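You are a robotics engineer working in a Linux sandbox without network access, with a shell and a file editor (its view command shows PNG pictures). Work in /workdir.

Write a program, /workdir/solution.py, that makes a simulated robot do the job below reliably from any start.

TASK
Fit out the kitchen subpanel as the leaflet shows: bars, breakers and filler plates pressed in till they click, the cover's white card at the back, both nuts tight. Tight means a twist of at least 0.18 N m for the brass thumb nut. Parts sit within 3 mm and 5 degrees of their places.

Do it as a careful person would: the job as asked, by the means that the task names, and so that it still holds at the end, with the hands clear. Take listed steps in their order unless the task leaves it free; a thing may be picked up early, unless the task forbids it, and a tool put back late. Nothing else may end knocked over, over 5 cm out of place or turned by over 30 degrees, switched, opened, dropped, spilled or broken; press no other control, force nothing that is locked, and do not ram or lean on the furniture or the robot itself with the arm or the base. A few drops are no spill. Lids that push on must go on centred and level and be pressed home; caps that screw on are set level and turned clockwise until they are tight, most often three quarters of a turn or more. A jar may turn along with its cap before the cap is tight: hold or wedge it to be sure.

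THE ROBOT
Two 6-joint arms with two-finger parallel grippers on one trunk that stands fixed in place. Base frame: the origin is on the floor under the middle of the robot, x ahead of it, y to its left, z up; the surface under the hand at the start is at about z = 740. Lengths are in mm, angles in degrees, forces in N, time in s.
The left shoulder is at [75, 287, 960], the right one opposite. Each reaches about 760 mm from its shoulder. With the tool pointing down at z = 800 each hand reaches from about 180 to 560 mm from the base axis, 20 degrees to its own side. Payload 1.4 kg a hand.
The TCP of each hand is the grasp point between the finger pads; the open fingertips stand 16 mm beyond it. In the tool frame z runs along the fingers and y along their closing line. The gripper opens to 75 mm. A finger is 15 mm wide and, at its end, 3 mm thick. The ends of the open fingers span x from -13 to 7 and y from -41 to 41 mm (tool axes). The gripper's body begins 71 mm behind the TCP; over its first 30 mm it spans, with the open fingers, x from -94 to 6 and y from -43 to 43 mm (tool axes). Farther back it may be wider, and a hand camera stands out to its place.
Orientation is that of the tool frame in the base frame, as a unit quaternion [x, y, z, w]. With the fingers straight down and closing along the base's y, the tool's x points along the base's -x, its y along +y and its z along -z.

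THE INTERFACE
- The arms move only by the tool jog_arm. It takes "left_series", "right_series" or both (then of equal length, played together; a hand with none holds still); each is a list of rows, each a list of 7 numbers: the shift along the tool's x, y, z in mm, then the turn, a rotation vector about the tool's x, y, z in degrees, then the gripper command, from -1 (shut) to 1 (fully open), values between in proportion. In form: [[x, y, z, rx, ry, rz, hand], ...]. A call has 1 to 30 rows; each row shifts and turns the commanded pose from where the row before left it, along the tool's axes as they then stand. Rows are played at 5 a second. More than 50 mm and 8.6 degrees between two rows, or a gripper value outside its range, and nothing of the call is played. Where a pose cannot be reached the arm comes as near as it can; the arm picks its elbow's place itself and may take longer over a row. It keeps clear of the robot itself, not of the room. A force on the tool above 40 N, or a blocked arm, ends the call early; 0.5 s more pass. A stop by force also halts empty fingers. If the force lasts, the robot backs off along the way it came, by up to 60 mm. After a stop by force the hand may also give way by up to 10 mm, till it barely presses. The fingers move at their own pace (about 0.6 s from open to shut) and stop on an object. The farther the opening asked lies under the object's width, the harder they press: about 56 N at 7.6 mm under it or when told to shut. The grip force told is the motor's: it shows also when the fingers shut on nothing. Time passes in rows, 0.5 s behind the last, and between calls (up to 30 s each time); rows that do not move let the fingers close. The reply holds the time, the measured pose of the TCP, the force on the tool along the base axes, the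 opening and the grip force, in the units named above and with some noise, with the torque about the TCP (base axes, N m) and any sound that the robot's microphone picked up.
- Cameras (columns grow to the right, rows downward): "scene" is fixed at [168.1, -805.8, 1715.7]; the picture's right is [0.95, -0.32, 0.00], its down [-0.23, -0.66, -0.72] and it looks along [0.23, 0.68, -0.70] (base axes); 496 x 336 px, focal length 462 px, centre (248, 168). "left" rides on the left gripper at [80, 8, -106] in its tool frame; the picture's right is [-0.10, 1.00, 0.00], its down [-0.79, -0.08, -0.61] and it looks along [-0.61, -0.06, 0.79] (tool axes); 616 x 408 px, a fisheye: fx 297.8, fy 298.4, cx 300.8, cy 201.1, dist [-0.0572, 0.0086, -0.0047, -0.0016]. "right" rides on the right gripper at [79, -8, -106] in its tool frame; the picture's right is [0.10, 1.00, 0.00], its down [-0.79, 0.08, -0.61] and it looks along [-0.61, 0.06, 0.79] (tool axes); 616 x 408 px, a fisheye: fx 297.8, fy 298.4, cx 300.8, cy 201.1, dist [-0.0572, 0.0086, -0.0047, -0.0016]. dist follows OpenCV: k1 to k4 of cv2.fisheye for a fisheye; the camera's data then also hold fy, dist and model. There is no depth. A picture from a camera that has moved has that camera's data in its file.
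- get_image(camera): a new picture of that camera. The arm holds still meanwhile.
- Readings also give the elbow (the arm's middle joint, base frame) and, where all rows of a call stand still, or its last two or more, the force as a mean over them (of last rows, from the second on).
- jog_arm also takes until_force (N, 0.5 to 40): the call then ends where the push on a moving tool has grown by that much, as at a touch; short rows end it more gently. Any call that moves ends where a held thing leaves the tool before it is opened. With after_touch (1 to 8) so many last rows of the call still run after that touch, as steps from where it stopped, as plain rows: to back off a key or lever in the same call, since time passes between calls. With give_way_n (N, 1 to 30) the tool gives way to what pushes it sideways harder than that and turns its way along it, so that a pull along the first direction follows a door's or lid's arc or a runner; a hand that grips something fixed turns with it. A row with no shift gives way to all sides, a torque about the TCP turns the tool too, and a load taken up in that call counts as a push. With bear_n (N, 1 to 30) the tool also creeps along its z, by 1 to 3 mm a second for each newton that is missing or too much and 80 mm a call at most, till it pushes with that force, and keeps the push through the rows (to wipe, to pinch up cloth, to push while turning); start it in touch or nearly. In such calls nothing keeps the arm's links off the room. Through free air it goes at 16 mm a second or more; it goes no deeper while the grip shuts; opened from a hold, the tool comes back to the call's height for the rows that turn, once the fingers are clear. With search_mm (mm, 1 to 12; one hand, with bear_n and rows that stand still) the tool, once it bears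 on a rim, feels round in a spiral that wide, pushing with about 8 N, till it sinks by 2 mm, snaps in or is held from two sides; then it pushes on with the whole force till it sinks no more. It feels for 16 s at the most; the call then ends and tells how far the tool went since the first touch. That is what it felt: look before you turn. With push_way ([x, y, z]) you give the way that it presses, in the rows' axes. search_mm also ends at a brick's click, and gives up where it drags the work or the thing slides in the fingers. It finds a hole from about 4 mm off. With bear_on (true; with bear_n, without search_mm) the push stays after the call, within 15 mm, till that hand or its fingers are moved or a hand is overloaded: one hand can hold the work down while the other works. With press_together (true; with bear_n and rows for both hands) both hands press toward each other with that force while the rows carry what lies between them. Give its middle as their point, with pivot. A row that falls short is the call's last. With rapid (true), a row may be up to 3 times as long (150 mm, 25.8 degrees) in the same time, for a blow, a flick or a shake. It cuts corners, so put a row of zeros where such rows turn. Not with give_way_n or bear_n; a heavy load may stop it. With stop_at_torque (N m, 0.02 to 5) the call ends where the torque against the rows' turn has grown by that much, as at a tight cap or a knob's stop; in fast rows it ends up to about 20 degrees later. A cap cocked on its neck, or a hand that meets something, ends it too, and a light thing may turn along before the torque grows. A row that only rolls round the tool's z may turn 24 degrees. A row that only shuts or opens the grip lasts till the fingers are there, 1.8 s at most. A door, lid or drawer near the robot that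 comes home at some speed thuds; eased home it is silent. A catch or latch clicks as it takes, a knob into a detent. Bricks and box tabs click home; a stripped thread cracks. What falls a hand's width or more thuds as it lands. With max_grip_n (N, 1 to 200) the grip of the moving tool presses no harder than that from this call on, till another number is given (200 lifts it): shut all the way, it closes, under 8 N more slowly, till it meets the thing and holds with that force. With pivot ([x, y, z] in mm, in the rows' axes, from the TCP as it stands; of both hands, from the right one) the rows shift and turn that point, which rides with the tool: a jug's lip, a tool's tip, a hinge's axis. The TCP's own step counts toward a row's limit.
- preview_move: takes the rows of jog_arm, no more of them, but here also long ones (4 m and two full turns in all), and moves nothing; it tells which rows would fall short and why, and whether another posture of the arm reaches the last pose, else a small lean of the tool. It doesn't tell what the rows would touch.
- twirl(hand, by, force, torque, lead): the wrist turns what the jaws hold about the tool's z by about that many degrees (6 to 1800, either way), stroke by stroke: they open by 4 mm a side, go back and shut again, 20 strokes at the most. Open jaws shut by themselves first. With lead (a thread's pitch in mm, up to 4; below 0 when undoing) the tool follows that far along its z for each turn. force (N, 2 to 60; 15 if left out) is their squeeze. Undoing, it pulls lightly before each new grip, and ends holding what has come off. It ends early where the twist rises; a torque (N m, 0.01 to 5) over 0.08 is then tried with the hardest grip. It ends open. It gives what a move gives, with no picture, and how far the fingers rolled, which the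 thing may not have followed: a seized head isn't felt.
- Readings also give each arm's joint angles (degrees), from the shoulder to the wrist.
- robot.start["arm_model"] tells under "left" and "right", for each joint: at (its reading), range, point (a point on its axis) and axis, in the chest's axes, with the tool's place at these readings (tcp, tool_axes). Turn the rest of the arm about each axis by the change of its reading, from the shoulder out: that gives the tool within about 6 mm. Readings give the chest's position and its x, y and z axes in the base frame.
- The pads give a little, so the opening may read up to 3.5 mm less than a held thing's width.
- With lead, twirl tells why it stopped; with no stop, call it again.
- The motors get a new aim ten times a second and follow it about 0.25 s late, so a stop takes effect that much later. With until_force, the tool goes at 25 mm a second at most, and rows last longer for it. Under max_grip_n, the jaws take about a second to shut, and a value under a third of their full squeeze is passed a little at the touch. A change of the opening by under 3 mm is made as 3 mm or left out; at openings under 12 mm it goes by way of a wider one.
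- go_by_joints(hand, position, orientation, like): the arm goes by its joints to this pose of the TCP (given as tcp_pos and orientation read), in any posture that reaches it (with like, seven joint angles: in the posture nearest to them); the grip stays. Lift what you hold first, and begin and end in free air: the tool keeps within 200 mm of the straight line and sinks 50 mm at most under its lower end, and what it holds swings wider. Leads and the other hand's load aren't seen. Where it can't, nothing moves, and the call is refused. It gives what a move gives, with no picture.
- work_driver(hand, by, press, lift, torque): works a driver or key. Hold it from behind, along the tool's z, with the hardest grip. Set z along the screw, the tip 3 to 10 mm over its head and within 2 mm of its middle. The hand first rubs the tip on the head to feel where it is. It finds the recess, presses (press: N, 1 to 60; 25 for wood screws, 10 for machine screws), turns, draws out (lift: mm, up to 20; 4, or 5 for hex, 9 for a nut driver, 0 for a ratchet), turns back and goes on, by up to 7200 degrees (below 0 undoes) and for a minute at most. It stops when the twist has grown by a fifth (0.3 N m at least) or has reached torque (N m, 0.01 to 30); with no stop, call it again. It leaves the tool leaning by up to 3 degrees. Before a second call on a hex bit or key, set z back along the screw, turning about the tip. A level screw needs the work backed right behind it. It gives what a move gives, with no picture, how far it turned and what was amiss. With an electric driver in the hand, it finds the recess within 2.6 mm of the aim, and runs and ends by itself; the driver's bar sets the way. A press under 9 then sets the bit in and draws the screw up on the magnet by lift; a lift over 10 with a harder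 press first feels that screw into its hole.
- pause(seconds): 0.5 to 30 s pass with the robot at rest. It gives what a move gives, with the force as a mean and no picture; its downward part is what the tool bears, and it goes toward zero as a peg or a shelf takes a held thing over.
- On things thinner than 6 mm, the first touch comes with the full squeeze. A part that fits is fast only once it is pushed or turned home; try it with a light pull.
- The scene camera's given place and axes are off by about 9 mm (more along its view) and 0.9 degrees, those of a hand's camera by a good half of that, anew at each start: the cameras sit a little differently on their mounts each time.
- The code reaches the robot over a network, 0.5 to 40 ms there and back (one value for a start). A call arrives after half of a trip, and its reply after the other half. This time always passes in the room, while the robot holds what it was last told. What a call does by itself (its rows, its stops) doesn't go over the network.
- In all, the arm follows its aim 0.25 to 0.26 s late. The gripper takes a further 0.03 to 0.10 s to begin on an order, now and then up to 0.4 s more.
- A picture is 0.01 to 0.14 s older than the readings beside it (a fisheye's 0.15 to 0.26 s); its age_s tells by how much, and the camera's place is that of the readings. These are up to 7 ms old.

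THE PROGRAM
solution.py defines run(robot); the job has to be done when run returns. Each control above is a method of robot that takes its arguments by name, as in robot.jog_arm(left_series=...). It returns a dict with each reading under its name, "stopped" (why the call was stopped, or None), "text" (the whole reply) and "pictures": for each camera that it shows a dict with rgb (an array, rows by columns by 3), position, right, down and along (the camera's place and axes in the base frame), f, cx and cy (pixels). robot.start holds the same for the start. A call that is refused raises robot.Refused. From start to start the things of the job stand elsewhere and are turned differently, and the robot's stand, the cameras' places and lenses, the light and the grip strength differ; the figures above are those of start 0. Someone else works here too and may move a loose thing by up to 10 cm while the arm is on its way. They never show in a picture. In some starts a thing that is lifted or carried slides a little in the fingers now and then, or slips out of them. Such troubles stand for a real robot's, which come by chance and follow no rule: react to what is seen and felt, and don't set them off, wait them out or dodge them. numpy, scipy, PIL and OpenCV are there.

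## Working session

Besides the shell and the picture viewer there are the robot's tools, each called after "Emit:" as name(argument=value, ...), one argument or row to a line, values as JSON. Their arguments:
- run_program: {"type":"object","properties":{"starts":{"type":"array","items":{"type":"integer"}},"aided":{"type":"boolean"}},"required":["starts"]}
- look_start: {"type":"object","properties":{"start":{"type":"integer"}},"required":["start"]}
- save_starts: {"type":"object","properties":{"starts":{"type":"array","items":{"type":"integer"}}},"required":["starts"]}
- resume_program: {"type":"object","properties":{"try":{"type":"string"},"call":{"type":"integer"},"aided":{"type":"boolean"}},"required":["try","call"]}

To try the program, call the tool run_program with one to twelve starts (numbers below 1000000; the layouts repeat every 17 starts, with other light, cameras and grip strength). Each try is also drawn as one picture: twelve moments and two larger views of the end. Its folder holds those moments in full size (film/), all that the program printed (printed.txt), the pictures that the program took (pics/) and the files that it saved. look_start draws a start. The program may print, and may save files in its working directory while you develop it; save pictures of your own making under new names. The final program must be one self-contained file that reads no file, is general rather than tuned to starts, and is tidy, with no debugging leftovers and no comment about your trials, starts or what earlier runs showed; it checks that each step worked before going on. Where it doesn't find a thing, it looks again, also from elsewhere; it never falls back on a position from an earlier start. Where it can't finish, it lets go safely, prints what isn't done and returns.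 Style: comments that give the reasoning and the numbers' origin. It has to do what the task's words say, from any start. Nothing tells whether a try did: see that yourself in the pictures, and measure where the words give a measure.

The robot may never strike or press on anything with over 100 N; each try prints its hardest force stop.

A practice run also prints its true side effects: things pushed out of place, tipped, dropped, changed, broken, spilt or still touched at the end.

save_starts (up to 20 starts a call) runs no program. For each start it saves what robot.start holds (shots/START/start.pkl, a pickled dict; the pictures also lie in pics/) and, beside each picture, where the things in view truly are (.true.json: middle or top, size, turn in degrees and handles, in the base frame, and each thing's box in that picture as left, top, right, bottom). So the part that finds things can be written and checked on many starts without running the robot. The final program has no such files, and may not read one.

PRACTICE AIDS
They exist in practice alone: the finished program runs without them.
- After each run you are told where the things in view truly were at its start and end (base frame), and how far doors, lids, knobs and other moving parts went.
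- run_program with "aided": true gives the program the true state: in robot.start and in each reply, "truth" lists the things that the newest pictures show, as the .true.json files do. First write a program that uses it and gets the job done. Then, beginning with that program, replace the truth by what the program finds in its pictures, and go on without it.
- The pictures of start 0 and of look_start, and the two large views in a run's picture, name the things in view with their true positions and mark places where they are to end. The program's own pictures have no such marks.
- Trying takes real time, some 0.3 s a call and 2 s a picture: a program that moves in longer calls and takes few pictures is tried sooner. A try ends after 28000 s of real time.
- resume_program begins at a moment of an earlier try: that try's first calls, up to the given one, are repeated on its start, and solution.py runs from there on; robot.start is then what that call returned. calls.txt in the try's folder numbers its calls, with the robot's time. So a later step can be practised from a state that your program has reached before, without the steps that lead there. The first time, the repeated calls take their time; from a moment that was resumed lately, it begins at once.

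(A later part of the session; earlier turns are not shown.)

```bash
cd /workdir; cat src/30_models.py src/40_vision.py
```

```text
# ---------------------------------------------------------------------------------------------
# The kit's parts, measured in hand-camera pictures. Each frame has z up from the foot; in the
# enclosure and the cover x runs from slot 1 to slot 10 and y points to the back (the bus side).
# ---------------------------------------------------------------------------------------------

SLOT_PITCH = 19.0
STUD = np.array([112.0, 80.0])  # one stud stands here, the other opposite
RIM = 55.5  # height of the enclosure's wall
BOARD = 9.0  # thickness of the carrier's board
NUT_WIDTH = 25.2


def enclosure_solids():
    solids = [box(GREY, 135, 105, (0, 2)), box(BLACK, 98.3, 39.5, (1, 8.5)), box(COPPER, 94.5, (16, 34.5), (3, 9.3))]
    for k in (-1, 1):
        solids += [
            box(GREY, 135, (103 * k, 105 * k), (0, RIM)),
            box(GREY, (133 * k, 135 * k), 105, (0, RIM)),
            box(ANY, 135.02, (104.9 * k, 105.02 * k), (0.02, RIM - 0.02)),  # outside, the walls mirror the bench
            box(ANY, (134.9 * k, 135.02 * k), 105.02, (0.02, RIM - 0.02)),
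            box(GREY, (100 * k, 134 * k), (68.5 * k, 104 * k), (RIM - 3, RIM)),
            box(BLACK, 98.5, (39.7 * k, 43.3 * k), (1, 14.5)),
            rod(GREEN, 40 * k, -66, 1.8, (1, 9.7)),
            rod(WHITE, 56 * k, 66, 1.8, (1, 9.7)),
            rod(STEEL, *(STUD * k), 3, (RIM - 1, 71)),
        ]
    stabs = (np.arange(10) - 4.5) * SLOT_PITCH
    return solids + [box(COPPER, (x - 0.8, x + 0.8), (18.4, 32), (4, 17.7)) for x in stabs]


def cover_solids():
    sheet = (0, 2.5)
    solids = [box(WHITE, 95.2, (34.2, 83), (1, 2.6)), box(YELLOW, (-10, 70), (-87, -53), (1, 2.6))]
    for k in (-1, 1):
        solids += [
            box(GREY, 139, (22 * k, 109 * k), sheet),
            box(GREY, (95.3 * k, 139 * k), 109, sheet),
            rod(BLACK, 120 * k, 0, 8.6, (1, 23), 16),
            rod(BLACK, 120 * k, 0, 10.6, (22, 26), 16),
            rod(ANY, *(STUD * k), 4, (-0.05, 2.55), 12),  # a hole, drawn as a patch of unknown colour
        ]
    return solids


def breaker_solids(colour, poles):
    half = poles * SLOT_PITCH / 2 - 0.7
    solids = [
        box(BLACK, half, 38, (0, 43.8)),
        box(colour, half + 0.05, 20.9, (43, 57.6)),
        box(colour, half - 3.2, (3.3, 10.7), (57, 67)),
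    ]
    for x in (np.arange(poles) - (poles - 1) / 2) * SLOT_PITCH:
        solids += [rod(BRASS, x, -29.2, 3.7, (43, 44.8)), box(BRASS, (x - 3.8, x + 3.8), (-38.1, -37), (25, 36.6))]
    return solids


def bar_solids(colour, metal, hole):
    return [
        box(colour, hole + 7, 8, (0, 7.6)),
        box(colour, hole - 8.1, 7.75, (1, 13.4)),
        box(metal, hole - 10.2, 6.1, (12, 23.5)),
        *[rod(ANY, k * hole, 0, 2.65, (-0.05, 7.65)) for k in (-1, 1)],
    ]


def bar_screws(hole, count):
    return [rod(STEEL, (hole - 10.6) * (2 * k + 1 - count) / count, 0, 2.5, (23, 28.5), 6) for k in range(count)]


def filler_solids():
    return [box(WHITE, 8.8, 24.4, (7, 15)), box(WHITE, 8, 21, (0, 8))]


def nut_solids():
    collar, head = rod(BRASS, 0, 0, 8.5, (0, 7), 16), rod(BRASS, 0, 0, NUT_WIDTH / 2, (6, 16), 24)
    return [collar, head, rod(BLACK, 0, 0, 2.9, (-0.05, 16.05))]


# The middles of the carrier's cells for breakers; the first is the double breaker's.
CELLS = np.array([(-95, 88), (-95, 20), (-95, -35), (-95, -90), (15, 98), (15, 45), (15, -8)])


def carrier_solids():
    solids = [box(PLY, 155, 125, (0, BOARD))]
    for (x, y), half in zip(CELLS, [21.5] + 6 * [12]):
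        solids += [box(PLY, (x - 25, x + 25), (rib - 1.5, rib + 1.5), (1, 17)) for rib in (y - half, y + half)]
    return solids


def leaflet_solids():
    """An A3 card that leans back over its flat foot."""
    return [(WHITE, carry(turn(Y, 27.5), box(WHITE, (0, 2), 210, (0, 297))[1])), box(WHITE, (2, 140), 210, (-1, 1))]


# A finger's cross-sections in the tool frame (z, x from, x to, y from, y to; y from its pad),
# measured in side views of one hand by the other: a wedge whose back slopes away from the camera.
FINGER = np.array([
    [15.3, -4.8, 6.0, 0, 2.75], [0.3, -18.2, 6.15, 0, 5.3], [-11.4, -28.5, 6.3, 0.7, 7.25],
    [-29.7, -44.9, 6.45, 1.9, 14.65], [-45, -58.5, 6.6, 2.8, 20.8], [-52, -94, 6.6, 4, 23], [-71, -94, 6.6, 4, 23],
])
FINGER_TIP = FINGER[0, 0]


def finger_solids(sign):
    rings = [[(x, sign * y, row[0]) for x in row[1:3] for y in row[3:]] for row in FINGER]
    return [(BLACK, np.array(a + b)) for a, b in zip(rings, rings[1:])]


FINGERS = {sign: Shape(finger_solids(sign), 3.0) for sign in (-1, 1)}
PALM = Shape([
    box(BLACK, (-94, 6), 43, (-101, -71)),
    rod(BLACK, -44, 0, 30, (-200, -100)),
    box(BLACK, (-15, 70), 14, (-135, -115)),  # the camera's stalk
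    box(BLACK, (70, 98), 20, (-138, -116)),  # its body
    box(BLACK, (72, 88), 16, (-116, -102)),  # its lens
], 8.0)
SHOULDER_PLATE = Shape([box(BLACK, (-50, 174), 434, (790, 852))])  # the trunk's top, which both arms stand on


def finger_poses(opening):
    return [(FINGERS[sign], shift(y=sign * opening / 2)) for sign in (-1, 1)]


# ---------------------------------------------------------------------------------------------
# Pictures
# ---------------------------------------------------------------------------------------------

# A colour is told by ln(red / green), ln(blue / green) and ln(brightness), less the bench top's,
# which takes out the camera's tint and exposure. These are the materials' means, measured so.
COLOURS = np.array([
    [0, 0, 0], [0, 0, -0.05], [-0.04, 0.06, 0.05], [-0.05, 0.17, -1.1], [-0.11, 0.23, -0.28], [-0.09, 0.19, 0.17],
    [-0.06, 0.16, -0.25], [0.4, -0.15, -0.65], [0.12, -0.38, -0.38], [0.75, 0.12, -0.72], [-0.55, -0.23, -0.76],
    [-0.4, 0.66, -0.55], [0.06, -0.9, -0.38],
])
IN_SHADE = np.array([{WHITE: GREY, GREY: BLACK, STEEL: BLACK}.get(stuff, stuff) for stuff in range(len(COLOURS))])
BENCH_COLOUR = np.array([0.13, -0.24, 5.0])  # its usual value, where the estimate starts
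GRIPPER_OUTLINE = np.array([(110, 285), (500, 285), (500, 350), (450, 408), (160, 408), (110, 350)])  # in pixels


def colour_features(image):
    logs = np.log(image + 8)
    return np.dstack([logs[..., 0] - logs[..., 1], logs[..., 2] - logs[..., 1], logs.mean(-1)])


def material_scores(features):
    """Per pixel and material, the log likelihood less that of the likeliest material."""
    scores = np.zeros(features.shape[:2] + (len(COLOURS),), np.float32)
    warm = np.array([0.035, -0.05, -0.2])  # shade is lit by the wood, so it is darker and warmer
    for material in range(WOOD, len(COLOURS)):
        pale = np.append(COLOURS[material, :2] - COLOURS[GREY, :2], 0) * 0.2  # gloss and print wash a colour out
        cover = np.diag([0.03, 0.03, 0.3]) ** 2 + np.outer(warm, warm) + np.outer(pale, pale)
        whiten = np.linalg.inv(np.linalg.cholesky(cover))
        off = cv2.transform(features, np.c_[whiten, -whiten @ COLOURS[material]].astype(np.float32))
        squares = cv2.transform(off * off, np.ones((1, 3), np.float32))
        scores[..., material] = np.log(np.linalg.det(whiten)) - 5 * np.log1p(squares / 7)  # Student's t
    scores[..., 1:] -= scores[..., 1:].max(-1, keepdims=True)
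    mirrored = scores[..., [WHITE, WOOD, PLY]].max(-1) - 0.25  # steel glints, or mirrors what it stands on
    scores[..., STEEL] = np.maximum(scores[..., STEEL], mirrored)
    return np.maximum(scores, -6).astype(np.float16)


class View:
    """One picture of a hand camera, with what the arm read when it was taken."""

    def __init__(self, picture, arm):
        self.arm, self.opening = arm, arm.opening
        axes = Rotation.from_matrix(np.array([picture["right"], picture["down"], picture["along"]]).T).as_matrix()
        self.read = make_pose(axes, picture["position"]) @ inverse(arm.given_mount)
        self.angles = joint_angles(arm.base, self.read)
        self.focal, self.centre = np.float32([[picture["f"], picture["fy"]], [picture["cx"], picture["cy"]]])
        self.lens = np.float32([*picture["dist"][::-1], 1])
        self.image = cv2.GaussianBlur(picture["rgb"].astype(np.float32), (0, 0), 0.6)
        rows, columns = np.indices(self.image.shape[:2])
        clear = (np.hypot(columns - self.centre[0], rows - self.centre[1]) < 290).astype(np.uint8)  # the image circle
        cv2.fillPoly(clear, [GRIPPER_OUTLINE.astype(np.int32)], 0)
        self.clear = cv2.erode(clear, np.ones((7, 7), np.uint8), borderValue=0) > 0
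        features = colour_features(self.image)
        arm.learn_bench_colour(features[self.clear][::7])
        self.scores = material_scores(features - arm.bench_colour.astype(np.float32))

    @property
    def pose(self):
        return self.arm.true_pose(self.read) @ self.arm.mount

    def grid(self):
        """Rays through every other pixel."""
        rows, columns = self.clear.shape
        return np.float32(self.rays(np.mgrid[0.5:columns:2, 0.5:rows:2].T.reshape(-1, 2)))

    def fingers(self):
        """The fingers in the camera's frame."""
        return [Body(shape, inverse(self.arm.mount) @ pose) for shape, pose in finger_poses(self.opening)]

    def project(self, points):
        """Pixels of points in the camera's frame (OpenCV's fisheye model)."""
        radius = np.hypot(points[..., 0], points[..., 1]) + 1e-9
        angle = np.minimum(np.arctan2(radius, points[..., 2]), 1.3)
        scale = angle * np.polyval(self.lens, angle**2) / radius
        return self.centre + self.focal * points[..., :2] * scale[..., None]

    def rays(self, pixels):
        flat = (pixels - self.centre) / self.focal
        angle = radius = np.linalg.norm(flat, axis=-1, keepdims=True) + 1e-9
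        for _ in range(6):
            angle = np.minimum(radius / np.polyval(self.lens, angle**2), 1.3)
        return np.concatenate([flat / radius * np.sin(angle), np.cos(angle)], -1)

    def cells(self, pixels):
        """Row and column indices of pixels, kept inside the picture."""
        cells = np.clip(np.rint(pixels).astype(int), 0, np.array(self.clear.shape[::-1]) - 1)
        return cells[..., 1], cells[..., 0]


class Edges:
    """The points on a body's edges that a view should show, with the materials on either side.

    The body and the others, which hide it or lie behind it, are given in the camera's frame.
    """

    def __init__(self, view, body, others, most=400):
        shape, rotation = body.shape, body.pose[:3, :3]
        points = carry(body.pose, shape.points)
        facing = np.einsum("nki,ni->nk", shape.normals @ rotation.T, points) < 0
        smooth = facing.all(1) & (np.einsum("ni,ni->n", *shape.normals.transpose(1, 0, 2)) > 0.6)
        pixels = view.project(points)
        chosen = np.flatnonzero(facing.any(1) & ~smooth & view.clear[view.cells(pixels)])
        chosen = np.random.default_rng(0).permutation(chosen)[: 2 * most]
        points, pixels, depth = points[chosen], pixels[chosen], np.linalg.norm(points[chosen], axis=1)
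        run = view.project(points + shape.tangents[chosen] @ rotation.T) - pixels
        across = unit(run[:, ::-1] * (-1, 1))
        # Rays just beside the edge tell whether it shows; those 2 px off, whether another edge blurs it.
        beside = view.rays(pixels + np.array([-2.2, -0.4, 0.4, 2.2])[:, None, None] * across)
        hit, index, material, normal = (
            values.reshape(4, len(chosen), *values.shape[1:])
            for values in cast(np.zeros(3), beside.reshape(-1, 3), [body, *others])
        )
        alike = (material[1:] == material[:-1]) & (index[1:] == index[:-1])
        alike &= (np.sum(normal[1:] * normal[:-1], -1) > 0.6) | (index[1:] < 0)
        shown = ((index[1:3] == 0) & (np.abs(hit[1:3] - depth) < 4)).any(0) & (hit[1:3].min(0) > depth - 4)
        shown &= ~alike[1] | (np.abs(hit[1] - hit[2]) > 5)
        shown &= np.linalg.norm(run, axis=1) * depth / view.focal[0] > 0.3  # not seen end on
        self.view, self.samples, self.pixels, self.across = view, chosen[shown], pixels[shown], across[shown]
        self.materials, self.depth, points = material[1:3, shown], depth[shown], points[shown]
        self.trust = np.where((alike[0] & alike[2])[shown], 1.0, 0.35)
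        self.trust *= np.where(self.materials[0] == self.materials[1], 0.4, 1.0)  # told by shading alone
        self.line = np.unique(shape.ends[self.samples] @ (10000, 1), return_inverse=True)[1]
        # Pixels across the edge for each mm of shift and radian of turn round the body's middle.
        self.pull = np.stack([((view.project(points + 0.01 * axis) - self.pixels) * self.across).sum(1)
                              for axis in rotation.T], 1) / 0.01
        self.jacobian = np.hstack([self.pull, np.cross(shape.points[self.samples] - shape.middle, self.pull)])

    def scan(self, reach):
        """Offsets across the edges, every half pixel, how edge-like (0 to 1) each is, and its exact place."""
        offsets = np.arange(-reach - 1, reach + 1.1, 0.5)
        line = self.pixels[:, None] + offsets[:, None] * self.across[:, None]
        along = self.across[:, None, ::-1] * (-1, 1)
        colours = sum(cv2.remap(self.view.image, (line + k * along).astype(np.float32), None, cv2.INTER_LINEAR,
                                borderMode=cv2.BORDER_REPLICATE) for k in (-1, 0, 1)) / 3
        slope = np.linalg.norm(colours[:, 2:] - colours[:, :-2], axis=2)
        before, slope, after = slope[:, :-2], slope[:, 1:-1], slope[:, 2:]
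        offsets, line = offsets[2:-2], line[:, 2:-2]
        places = offsets + 0.25 * (before - after) / np.minimum(before - 2 * slope + after, -1e-6)
        strength = slope**2 / (slope**2 + 50) * ((slope >= before) & (slope > after))  # grain gives slopes up to 4
        sides = [self.view.cells(line + side * self.across[:, None]) for side in (-2, 2)]

        def fit(materials):
            return sum(np.float32(self.view.scores[(*cells, stuff[:, None])]) for cells, stuff in zip(sides, materials))

        shaded = np.where(self.depth < 220, IN_SHADE[self.materials], self.materials)  # in reach of the hand's shadow
        right, wrong = (np.maximum(fit(self.materials[::way]), fit(shaded[::way]) - 0.5) for way in (1, -1))
        strength *= np.exp(0.17 * right + 0.3 * np.clip(right - wrong, -3, 0))
        return offsets, strength, places


def search_step(jacobian, trust, offsets, strength, cover):
    """The step that lays the most edge points on edges, by sampling ever closer round the best."""
    random = np.random.default_rng(1)
    root, weight = np.linalg.cholesky(cover), trust * min(0.5, 120 / trust.sum())
    pixels, centre, scatter = jacobian @ root, np.zeros(6), 1.4 * np.eye(6)
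    for _ in range(7):
        blur = max(0.7, 0.25 * np.sqrt(np.mean(np.sum((pixels @ scatter) ** 2, 1))))
        table = blur_peaks(strength, blur)
        trials = centre + random.standard_normal((500, 6)) @ scatter.T
        trials[0] = centre
        columns = np.clip(np.rint((trials @ pixels.T - offsets[0]) * 2).astype(int), 0, len(offsets) - 1)
        worth = table[np.arange(len(trust)), columns] @ weight - 0.25 * np.sum(trials**2, 1)
        best = trials[np.argsort(-worth)[:20]]
        centre, scatter = best.mean(0), np.linalg.cholesky(1.5 * np.cov(best.T) + 1e-6 * np.eye(6))
    return root @ centre


def blur_peaks(strength, blur):
    """Each peak widened to a tent of its own height, falling to nothing over about 2.5 blurs."""
    table, fall = strength.copy(), np.exp(-0.35 / blur)
    for k in range(1, table.shape[1]):
        np.maximum(table[:, k], fall * table[:, k - 1], out=table[:, k])
        np.maximum(table[:, -k - 1], fall * table[:, -k], out=table[:, -k - 1])
    return table


class Fit:
    """A body laid onto the edges of a picture, starting from a pose whose error has a known covariance.

    step is the correction in the body's frame; information and pull are the normal equations that
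    the picture adds; match is the share of the expected edges that were found, and size their number.
    """

    def __init__(self, view, body, others, cover, sift=None):
        self.step, self.match, self.size = np.zeros(6), 0.0, 0.0
        self.information, self.pull = np.zeros((6, 6)), np.zeros(6)
        stiffness, doubt = np.linalg.inv(cover), cover
        for _ in range(4):
            edges = Edges(view, Body(body.shape, body.pose @ nudge(self.step, body.shape.middle)), others)
            if sift:
                edges.trust *= sift(edges)
            if edges.trust.sum() < 4:
                self.match = self.size = 0.0
                return
            scatter = np.sqrt(np.einsum("ni,ij,nj->n", edges.jacobian, doubt, edges.jacobian))
            offsets, strength, places = edges.scan(int(np.clip(3 * np.percentile(scatter, 80) + 2, 4, 26)))
            step = np.zeros(6)
            if np.percentile(scatter, 80) > 1.0:
                step = search_step(edges.jacobian, edges.trust, offsets, strength, doubt)
            step = self.refine(edges, strength, places, step, stiffness)
            self.step = step_of(nudge(self.step) @ nudge(step))
            if np.percentile(np.abs(edges.jacobian @ step), 90) < 1.0:
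                break
            doubt = np.linalg.inv(stiffness + self.information / 30)
        self.surprise = self.step @ stiffness @ self.step

    def refine(self, edges, strength, places, step, stiffness):
        jacobian, rows = edges.jacobian, np.arange(len(strength))
        # The points of one edge share its error (0.2 px, and 0.2 mm in the model), so an edge counts as two.
        variance = 0.2**2 + (0.2 * edges.view.focal[0] / edges.depth) ** 2
        for width in (1.6, 1.2, 0.9, 0.7, 0.6, 0.6):
            off = places - (jacobian @ step)[:, None]
            nearest = (strength / (1 + (off / width / 1.5) ** 2)).argmax(1)
            found, off = strength[rows, nearest], off[rows, nearest]
            weight = edges.trust * found / (1 + (off / width) ** 2) ** 2
            weight /= 0.3**2 + variance * np.bincount(edges.line, weight)[edges.line] / 2
            self.information = jacobian.T @ (jacobian * weight[:, None])
            self.pull = jacobian.T @ (weight * off) + self.information @ (self.step + step)
            step = np.linalg.solve(self.information + stiffness, self.pull) - self.step
        self.size = edges.trust.sum()
        self.match = edges.trust @ (found / (1 + (off / 1.2) ** 4)) / self.size
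        return step
```

```bash
cd /workdir; cat src/70_world.py
```

```text
# ---------------------------------------------------------------------------------------------
# The work place
# ---------------------------------------------------------------------------------------------


class Kind:
    """A sort of thing: its solids, the colours that give it away, the turns onto its other stable faces,
    the turns round its z that leave it the same, and trim that is seen but that fingers don't feel."""

    def __init__(self, solids, keys, tips=(), sameness=(0,), trim=()):
        self.shape, self.keys, self.sameness = Shape([*solids, *trim]), keys, turn(Z, sameness)
        self.core = Shape(solids) if trim else self.shape
        self.rests = np.array([shift(z=-carry(tip, self.shape.corners)[:, Z].min()) @ tip
                               for tip in (np.eye(4), *tips)])
        self.all_rests = (self.rests[:, None] @ self.sameness).reshape(-1, 4, 4)
        self.large = self.shape.radius > 100
        # Large things lie flat on the bench; small ones may lean on the carrier or on each other.
        self.slack = spread([20, 20, 0.5], [0.1, 0.1, 8]) if self.large else spread(4, 9)
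        turns = turn(Z, [180]) if self.large else make_pose(Rotation.create_group("O").as_matrix(), np.zeros((24, 3)))
        self.turns = shift(*self.shape.middle) @ turns @ shift(*-self.shape.middle)

    def lean(self, poses):
        """By how many degrees poses are off the nearest way in which it can lie on flat ground."""
        return np.degrees(np.arccos(np.clip((poses[..., Z, :3] @ self.all_rests[:, Z, :3].T).max(-1), -1, 1)))

    def alike(self, poses, other):
        """Which of the poses are within a quarter of its size and 25 degrees of another."""
        apart = np.linalg.norm(carry(poses, self.shape.middle) - carry(other, self.shape.middle), axis=-1)
        traces = np.einsum("...ij,kij->...k", poses[..., :3, :3], (other @ self.sameness)[:, :3, :3])
        return (apart < self.shape.radius / 2) & (traces.max(-1) > 1 + 2 * np.cos(np.radians(25)))


BREAKERS = {"red": RED, "blue": BLUE, "green": GREEN, "yellow": YELLOW, "black": BLACK}
KINDS = {
    "enclosure": Kind(enclosure_solids(), [GREY]),
    "cover": Kind(cover_solids(), [WHITE]),
    "leaflet": Kind(leaflet_solids(), [WHITE]),
    **{f"{name} breaker": Kind(breaker_solids(colour, 2 if colour == BLACK else 1), [colour],
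                               [*turn(Y, [90, -90]), *turn(X, [90, -90])]) for name, colour in BREAKERS.items()},
    "carrier": Kind(carrier_solids(), [PLY]),
    "neutral bar": Kind(bar_solids(WHITE, STEEL, 56), [WHITE, STEEL], turn(X, [90]), (0, 180), bar_screws(56, 8)),
    "ground bar": Kind(bar_solids(GREEN, COPPER, 40), [GREEN], turn(X, [90]), (0, 180), bar_screws(40, 6)),
    "filler": Kind(filler_solids(), [WHITE], turn(Y, [90, 180]), (0, 180)),
    # Tipped by 53 degrees, a nut rests on its collar and its head.
    "nut": Kind(nut_solids(), [BRASS], turn(Y, [53, 90, 180]), np.arange(0, 360, 15)),
}
COUNTS = {"red breaker": 2, "blue breaker": 2, "filler": 2, "nut": 2}


GOOD_MATCH = 0.45  # true poses match 0.6 to 0.8 of their edges, chance ones under 0.4
Trial = collections.namedtuple("Trial", "match size belief")


class World:
    """The arms and the things, kept up to date from the pictures."""

    def __init__(self, robot):
        self.robot, self.belief = robot, Belief()
        self.arms = {side: Arm(robot, side, self.belief) for side in SIDES}
        self.things = [Thing(self.belief, name, kind)
                       for name, kind in KINDS.items() for _ in range(COUNTS.get(name, 1))]
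        self.lost, self.view = set(self.things), None  # things that have to be looked for; the latest picture
        self.enclosure, self.cover, self.carrier = (self.named(name)[0] for name in ("enclosure", "cover", "carrier"))

    @property
    def panel(self):
        """The enclosure; once the cover is on and hides it, the cover stands for both."""
        return self.enclosure.root

    def named(self, name):
        return [thing for thing in self.things if thing.name.endswith(name)]

    def known(self, but=None):
        """The things that have been seen, though some may have been moved since."""
        return [thing for thing in self.things if thing.local is not None and thing is not but]

    def found(self, but=None):
        return [thing for thing in self.known(but) if thing.root not in self.lost]

    def apart_from(self, thing):
        """The found things, without this one and what rides on it."""
        return [other for other in self.found(thing) if other.root is not thing]

    def evidence(self, thing, views):
        return [Evidence(view, self.apart_from(thing), thing.kind) for view in views]

    def fit(self, view, thing, pose, cover):
        camera = inverse(view.pose)
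        others = [Body(other.shape, camera @ other.pose) for other in self.known(thing)
                  if other.root not in self.lost or other.root is thing]
        return Fit(view, Body(thing.shape, camera @ pose), others + view.fingers(), cover + spread(0.1, 0.05))

    def take_in(self, view, things=None):
        """Correct the belief by all things that the view shows, the largest in the picture first."""
        view.arm.recall(view.read)
        fits, camera = {}, view.pose[:3, 3]
        for thing in sorted(things or self.found(), key=lambda t: np.linalg.norm(t.middle - camera) / t.shape.radius):
            self.belief.loosen(thing, spread(0.05, np.degrees(0.05 / thing.shape.radius)))  # the models' own error
            cover, distance = self.belief.doubt(thing.rows_from(view.arm)), np.linalg.norm(thing.middle - camera)
            starts = [(thing.pose, cover)]
            if thing.kind.large and np.sqrt(np.trace(cover[:3, :3])) > distance / 60:
                # With over 5 px of doubt an edge may be taken for its neighbour, so the colours have a say too.
                climbed = climb(self.evidence(thing, [view]), thing.shape, thing.pose, 2 * cover, 1200, 140, 12)
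                narrow = np.linalg.inv(np.linalg.inv(cover) + np.linalg.inv(spread(4, 1.5)))
                starts += [(climbed, cover), (climbed, narrow), (thing.pose, narrow)]
            tries = [(self.fit(view, thing, pose, doubt), pose) for pose, doubt in starts]
            fit, pose = max(tries, key=lambda pair: pair[0].match)
            fits[thing], start = fit, step_of(inverse(thing.pose) @ pose, thing.shape.middle)
            least = 0.5 if len(starts) > 1 else 0.3 if thing.parent is view.arm else 0.38  # a held part lies in shade
            if fit.size > 12 and fit.match > least and fit.surprise < 60:
                self.belief.update(thing.rows_from(view.arm), fit.information, fit.pull + fit.information @ start)
        return fits

    def take_bearings(self, view):
        """After a long move the camera may be so far off that one edge is taken for the next; all things tell it."""
        about, camera = view.pose[:3, 3], inverse(view.pose)
        bodies = {thing: Body(thing.shape, camera @ thing.pose) for thing in self.found()}
        rows = self.enclosure.twist_rows(about) - view.arm.twist_rows(about)
        if np.trace(self.belief.doubt(rows)[:3, :3]) < 1:
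            return
        edges = {}
        for thing, body in bodies.items():
            if thing.root.parent is None:
                others = [other for other in bodies.values() if other is not body]
                edges[thing] = Edges(view, body, others + view.fingers(), 120)
        edges = {thing: some for thing, some in edges.items() if len(some.trust)}
        if sum(some.trust.sum() for some in edges.values()) > 40:
            jacobian = np.vstack([some.jacobian @ np.linalg.inv(thing.twist_map(about))
                                  for thing, some in edges.items()])
            trust = np.hstack([some.trust for some in edges.values()])
            offsets, strengths, _ = zip(*[some.scan(24) for some in edges.values()])
            step = search_step(jacobian, trust, offsets[0], np.vstack(strengths), 3 * self.belief.doubt(rows))
            information = jacobian.T @ (jacobian * trust[:, None]) * 4 / trust.sum()  # as four points good to a pixel
            self.belief.update(rows, information, information @ step)

    def glance(self, arm):
        """Take a picture in; gives the fit of each thing."""
        view, held = arm.picture(), arm.held
        self.view = view
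        self.take_bearings(view)
        if held:
            # Every picture shows a held part from the same side and so has the same small bias, which must not add up.
            if held.as_gripped is not None:
                held.put(held.as_gripped, arm, held.sliding(0.9))
            if self.follow(held):
                held.as_gripped = None
        fits = self.take_in(view)
        if held and held.as_gripped is None:
            held.as_gripped = held.local
        return fits

    def look(self, arm, reach=280):
        """Glance. Of the things within reach, follow those that have shifted and note those that are gone."""
        before, fits = self.belief.snapshot(), self.glance(arm)
        resting = [fit for thing, fit in fits.items() if thing.root.parent is None]
        if sum(fit.size * (fit.match - 0.4) for fit in resting) < -2:
            # When nothing fits, the camera is at fault: the arm still swayed, or it is farther off than usual.
            self.belief.restore(before)
            arm.wait(3)
            arm.doubt_more()
            fits = self.glance(arm)
        view = self.view
        for thing in self.known():
            distance = np.linalg.norm(thing.middle - view.pose[:3, 3])
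            if thing.parent is None and distance < reach + thing.shape.radius / 2:
                fit = fits.get(thing) or self.fit(view, thing, thing.pose, thing.sliding(0.5))
                if fit.size > 20 and fit.match < 0.45 and self.follow(thing):
                    fits.update(self.take_in(view, [other for other in self.known() if other.root is thing]))
                    fit = fits[thing]
                least = 0.15 if thing is self.carrier else 0.3  # plywood on wood hardly shows
                if fit.size > 20 and fit.match < least:
                    self.lost.add(thing)
                elif fit.size > 20 and fit.match > 0.55:
                    self.lost.discard(thing)
        return fits

    def follow(self, thing):
        """Adopt a pose some mm away if that matches the latest picture clearly better."""
        tight, poses, lead = self.fit(self.view, thing, thing.pose, thing.sliding(0.8)), [thing.pose], 0.08
        if thing.parent is self.view.arm:  # it may have slid between the pads by the 5 mm from one edge to the next
            slides = shift([4, -4, 0, 0], 0, [0, 0, 4, -4])
            poses, lead = [thing.pose, *thing.parent.pose @ slides @ thing.local], 0.04
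        fits = [(self.fit(self.view, thing, pose, thing.sliding(1.5 if k else 4)), pose)
                for k, pose in enumerate(poses)]
        wide, pose = max(fits, key=lambda pair: pair[0].match * (pair[0].size > tight.size / 2))
        if wide.match < max(tight.match + lead + 4 / (wide.size + 1), 0.42 + lead) or wide.size <= tight.size / 2:
            return False
        thing.correct(step_of(inverse(thing.pose) @ pose @ nudge(wide.step, thing.shape.middle), thing.shape.middle))
        self.belief.loosen(thing, thing.sliding(2))
        return True

    def trial(self, thing, pose, views, wide):
        """Suppose a thing to be at a pose and take in the views: how well its edges match, and the belief then."""
        before, present = self.belief.snapshot(), [(arm, arm.read) for arm in self.arms.values()]
        thing.put(pose if thing.parent is None else inverse(thing.parent.pose) @ pose, thing.parent, wide)
        fits = [self.take_in(view, [thing])[thing] for view in views]
        for arm, read in present:
            arm.recall(read)
        after = self.belief.snapshot()
        self.belief.restore(before)
        size = sum(fit.size for fit in fits)
        return Trial(sum(fit.match * fit.size for fit in fits) / (size + 20), size, after)

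    def choose(self, thing, options, views, wide):
        """Adopt the pose whose edges match best, with some regard for its colours' gain, if it matches well enough."""
        trials = [self.trial(thing, pose, views, wide) for pose, _ in options]
        most = max(gain for _, gain in options)
        merits = [trial.match + gain / most + 0.04 * (pose[Z, Z] > 0.95)
                  for trial, (pose, gain) in zip(trials, options)]
        best = trials[np.argmax(merits)]
        if most <= 0 or best.match < GOOD_MATCH:
            return False
        self.belief.restore(best.belief)
        self.lost.discard(thing)
        thing.as_gripped = None
        self.settle(thing)
        return True

    def ground(self, thing):
        """The height of what lies under a thing's middle."""
        depth = cast(thing.middle, np.array([[0, 0, -1.0]]), self.apart_from(thing))[0]
        return max(thing.middle[Z] - depth[0], TABLE)

    def settle(self, thing):
        """If a loose thing seems to lie flat on what is under it, or on the carrier's board, it does so exactly."""
        doubt, rest = np.diag(self.belief.doubt(thing.twist_rows(thing.middle))) ** 0.5, thing.nearest_rest()
        lean = np.abs(thing.pose[:2, :3] @ rest[Z, :3]) / (3 * doubt[[4, 3]] + 1.3 / thing.shape.radius)
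        for floor in (self.ground(thing), TABLE + BOARD) if thing.parent is None and lean.max() < 1 else ():
            if abs(floor + carry(rest, thing.shape.middle)[Z] - thing.middle[Z]) < 3 * doubt[Z] + 2:
                return thing.lay(rest, floor)

    def near_things(self, points):
        """Which points are within 80 mm of something that has been found, and so on the bench."""
        near = [np.abs(carry(inverse(thing.pose), points) - thing.shape.middle)
                < thing.shape.high - thing.shape.middle + 80 for thing in self.found()]
        return np.all(near, -1).any(0) & in_work_area(points)

    def locate(self, thing, views, floors):
        """Find a thing anywhere in these views; else among the others, since the floor may outdo it in its colour."""
        kind, evidence = thing.kind, self.evidence(thing, views)
        if kind.large:
            floors = [TABLE + RIM * (thing is self.panel is self.cover)]
        for area in [in_work_area] if kind.large else [in_work_area, self.near_things]:
            poses, tries = np.vstack([guesses(evidence, kind, key, floors, area) for key in kind.keys]), 3
            while len(poses) and tries:
                options = candidates(evidence, kind, poses)
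                if kind.large and thing.local is not None:  # alike either way round, but no shove turns it so far
                    options = [(pose if pose[:3, X] @ thing.pose[:3, X] > 0 else pose @ kind.turns[0], gain)
                               for pose, gain in options]
                near = [piece.view for piece in nearest_views(evidence, kind.shape, options[0][0], 7)]
                if self.choose(thing, options, near, kind.slack / 4):
                    return True
                apart = np.linalg.norm(carry(poses - options[0][0], kind.shape.middle), axis=1)
                poses, tries = poses[apart > kind.shape.radius], tries - 1
        return False

    def reconsider(self, thing):
        """Seen from close by, is it perhaps turned otherwise than was thought? Edges and colours must both say so."""
        kind, pose, views = thing.kind, thing.pose, [self.view]
        evidence = self.evidence(thing, views)
        options = candidates(evidence, kind, np.array([pose, *pose @ kind.turns]))
        gain = ranked(evidence, kind, [pose], 1200)[1][0]
        kept = self.trial(thing, pose, views, thing.sliding(0.8) + spread(0.3, 0.3))
        rivals = [self.trial(thing, rival, views, kind.slack / 16) for rival, more in options
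                  if more > gain + abs(gain) / 10 and (kept.match < GOOD_MATCH or not kind.alike(rival, pose))]
        best = max(rivals, key=lambda trial: trial.match, default=kept)
        lead = 0.05 if thing.as_gripped is None else 0.15  # what a hand has carried is known well
        if best.match > max(kept.match + lead, GOOD_MATCH) and best.size > kept.size / 2:
            self.belief.restore(best.belief)
            self.lost.discard(thing)

    def locate_first(self, views):
        """Find the enclosure while the cameras may still be 5 degrees off, so that no two views agree on its place."""
        thing, options = self.enclosure, []
        for view in views:
            evidence = self.evidence(thing, [view])
            poses = guesses(evidence, thing.kind, GREY, [TABLE])
            if len(poses):
                options.append((*candidates(evidence, thing.kind, poses)[0], view))
        if not options:
            return
        trials, doubts = [], self.belief.cover.copy()
        for pose, _, first in sorted(options, key=lambda option: -option[1])[:3]:
            views = sorted(views, key=lambda view: (view.arm is not first.arm, abs(view.angles - first.angles).sum()))
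            trials.append((self.trial(thing, pose, views, 2 * thing.kind.slack), views))
        best, views = max(trials, key=lambda pair: pair[0].match)
        # Once more from the best estimates but with the first doubts, so that no early mistake lingers.
        self.belief.restore((doubts, best.belief[1]))
        flat = shift(*thing.pose[:2, 3], TABLE) @ turn(Z, heading(thing.pose[:3, X]))
        best = self.trial(thing, flat, views, 2 * thing.kind.slack)
        if best.match > GOOD_MATCH:
            self.belief.restore(best.belief)
            self.lost.discard(thing)

    def locate_carrier(self, views):
        """The carrier is hardly told from the bench by colour, but the breakers that stand on it mark its cells."""
        standing = [thing.pose for thing in self.named("breaker") if thing not in self.lost and thing.pose[Z, Z] > 0.97]
        options = []
        for pose, cell, way in itertools.product(standing, CELLS, (90, -90)):
            pose = shift(*pose[:2, 3], TABLE) @ turn(Z, heading(pose[:3, X]) + way) @ shift(*-cell)
            apart = np.linalg.norm(carry(inverse(pose), np.array(standing)[:, :3, 3])[:, None, :2] - CELLS, axis=2)
            options.append((pose, 20 + np.exp(-((apart.min(1) / 8) ** 2)).sum()))
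        options.sort(key=lambda option: -option[1])
        options = [(pose, gain) for k, (pose, gain) in enumerate(options)
                   if gain > options[0][1] - 1.2 and all(gap(pose, other)[0] > 15 for other, _ in options[:k])]
        return bool(options) and self.choose(self.carrier, options[:8], views, spread([5, 5, 0.3], [0.05, 0.05, 1.5]))
```

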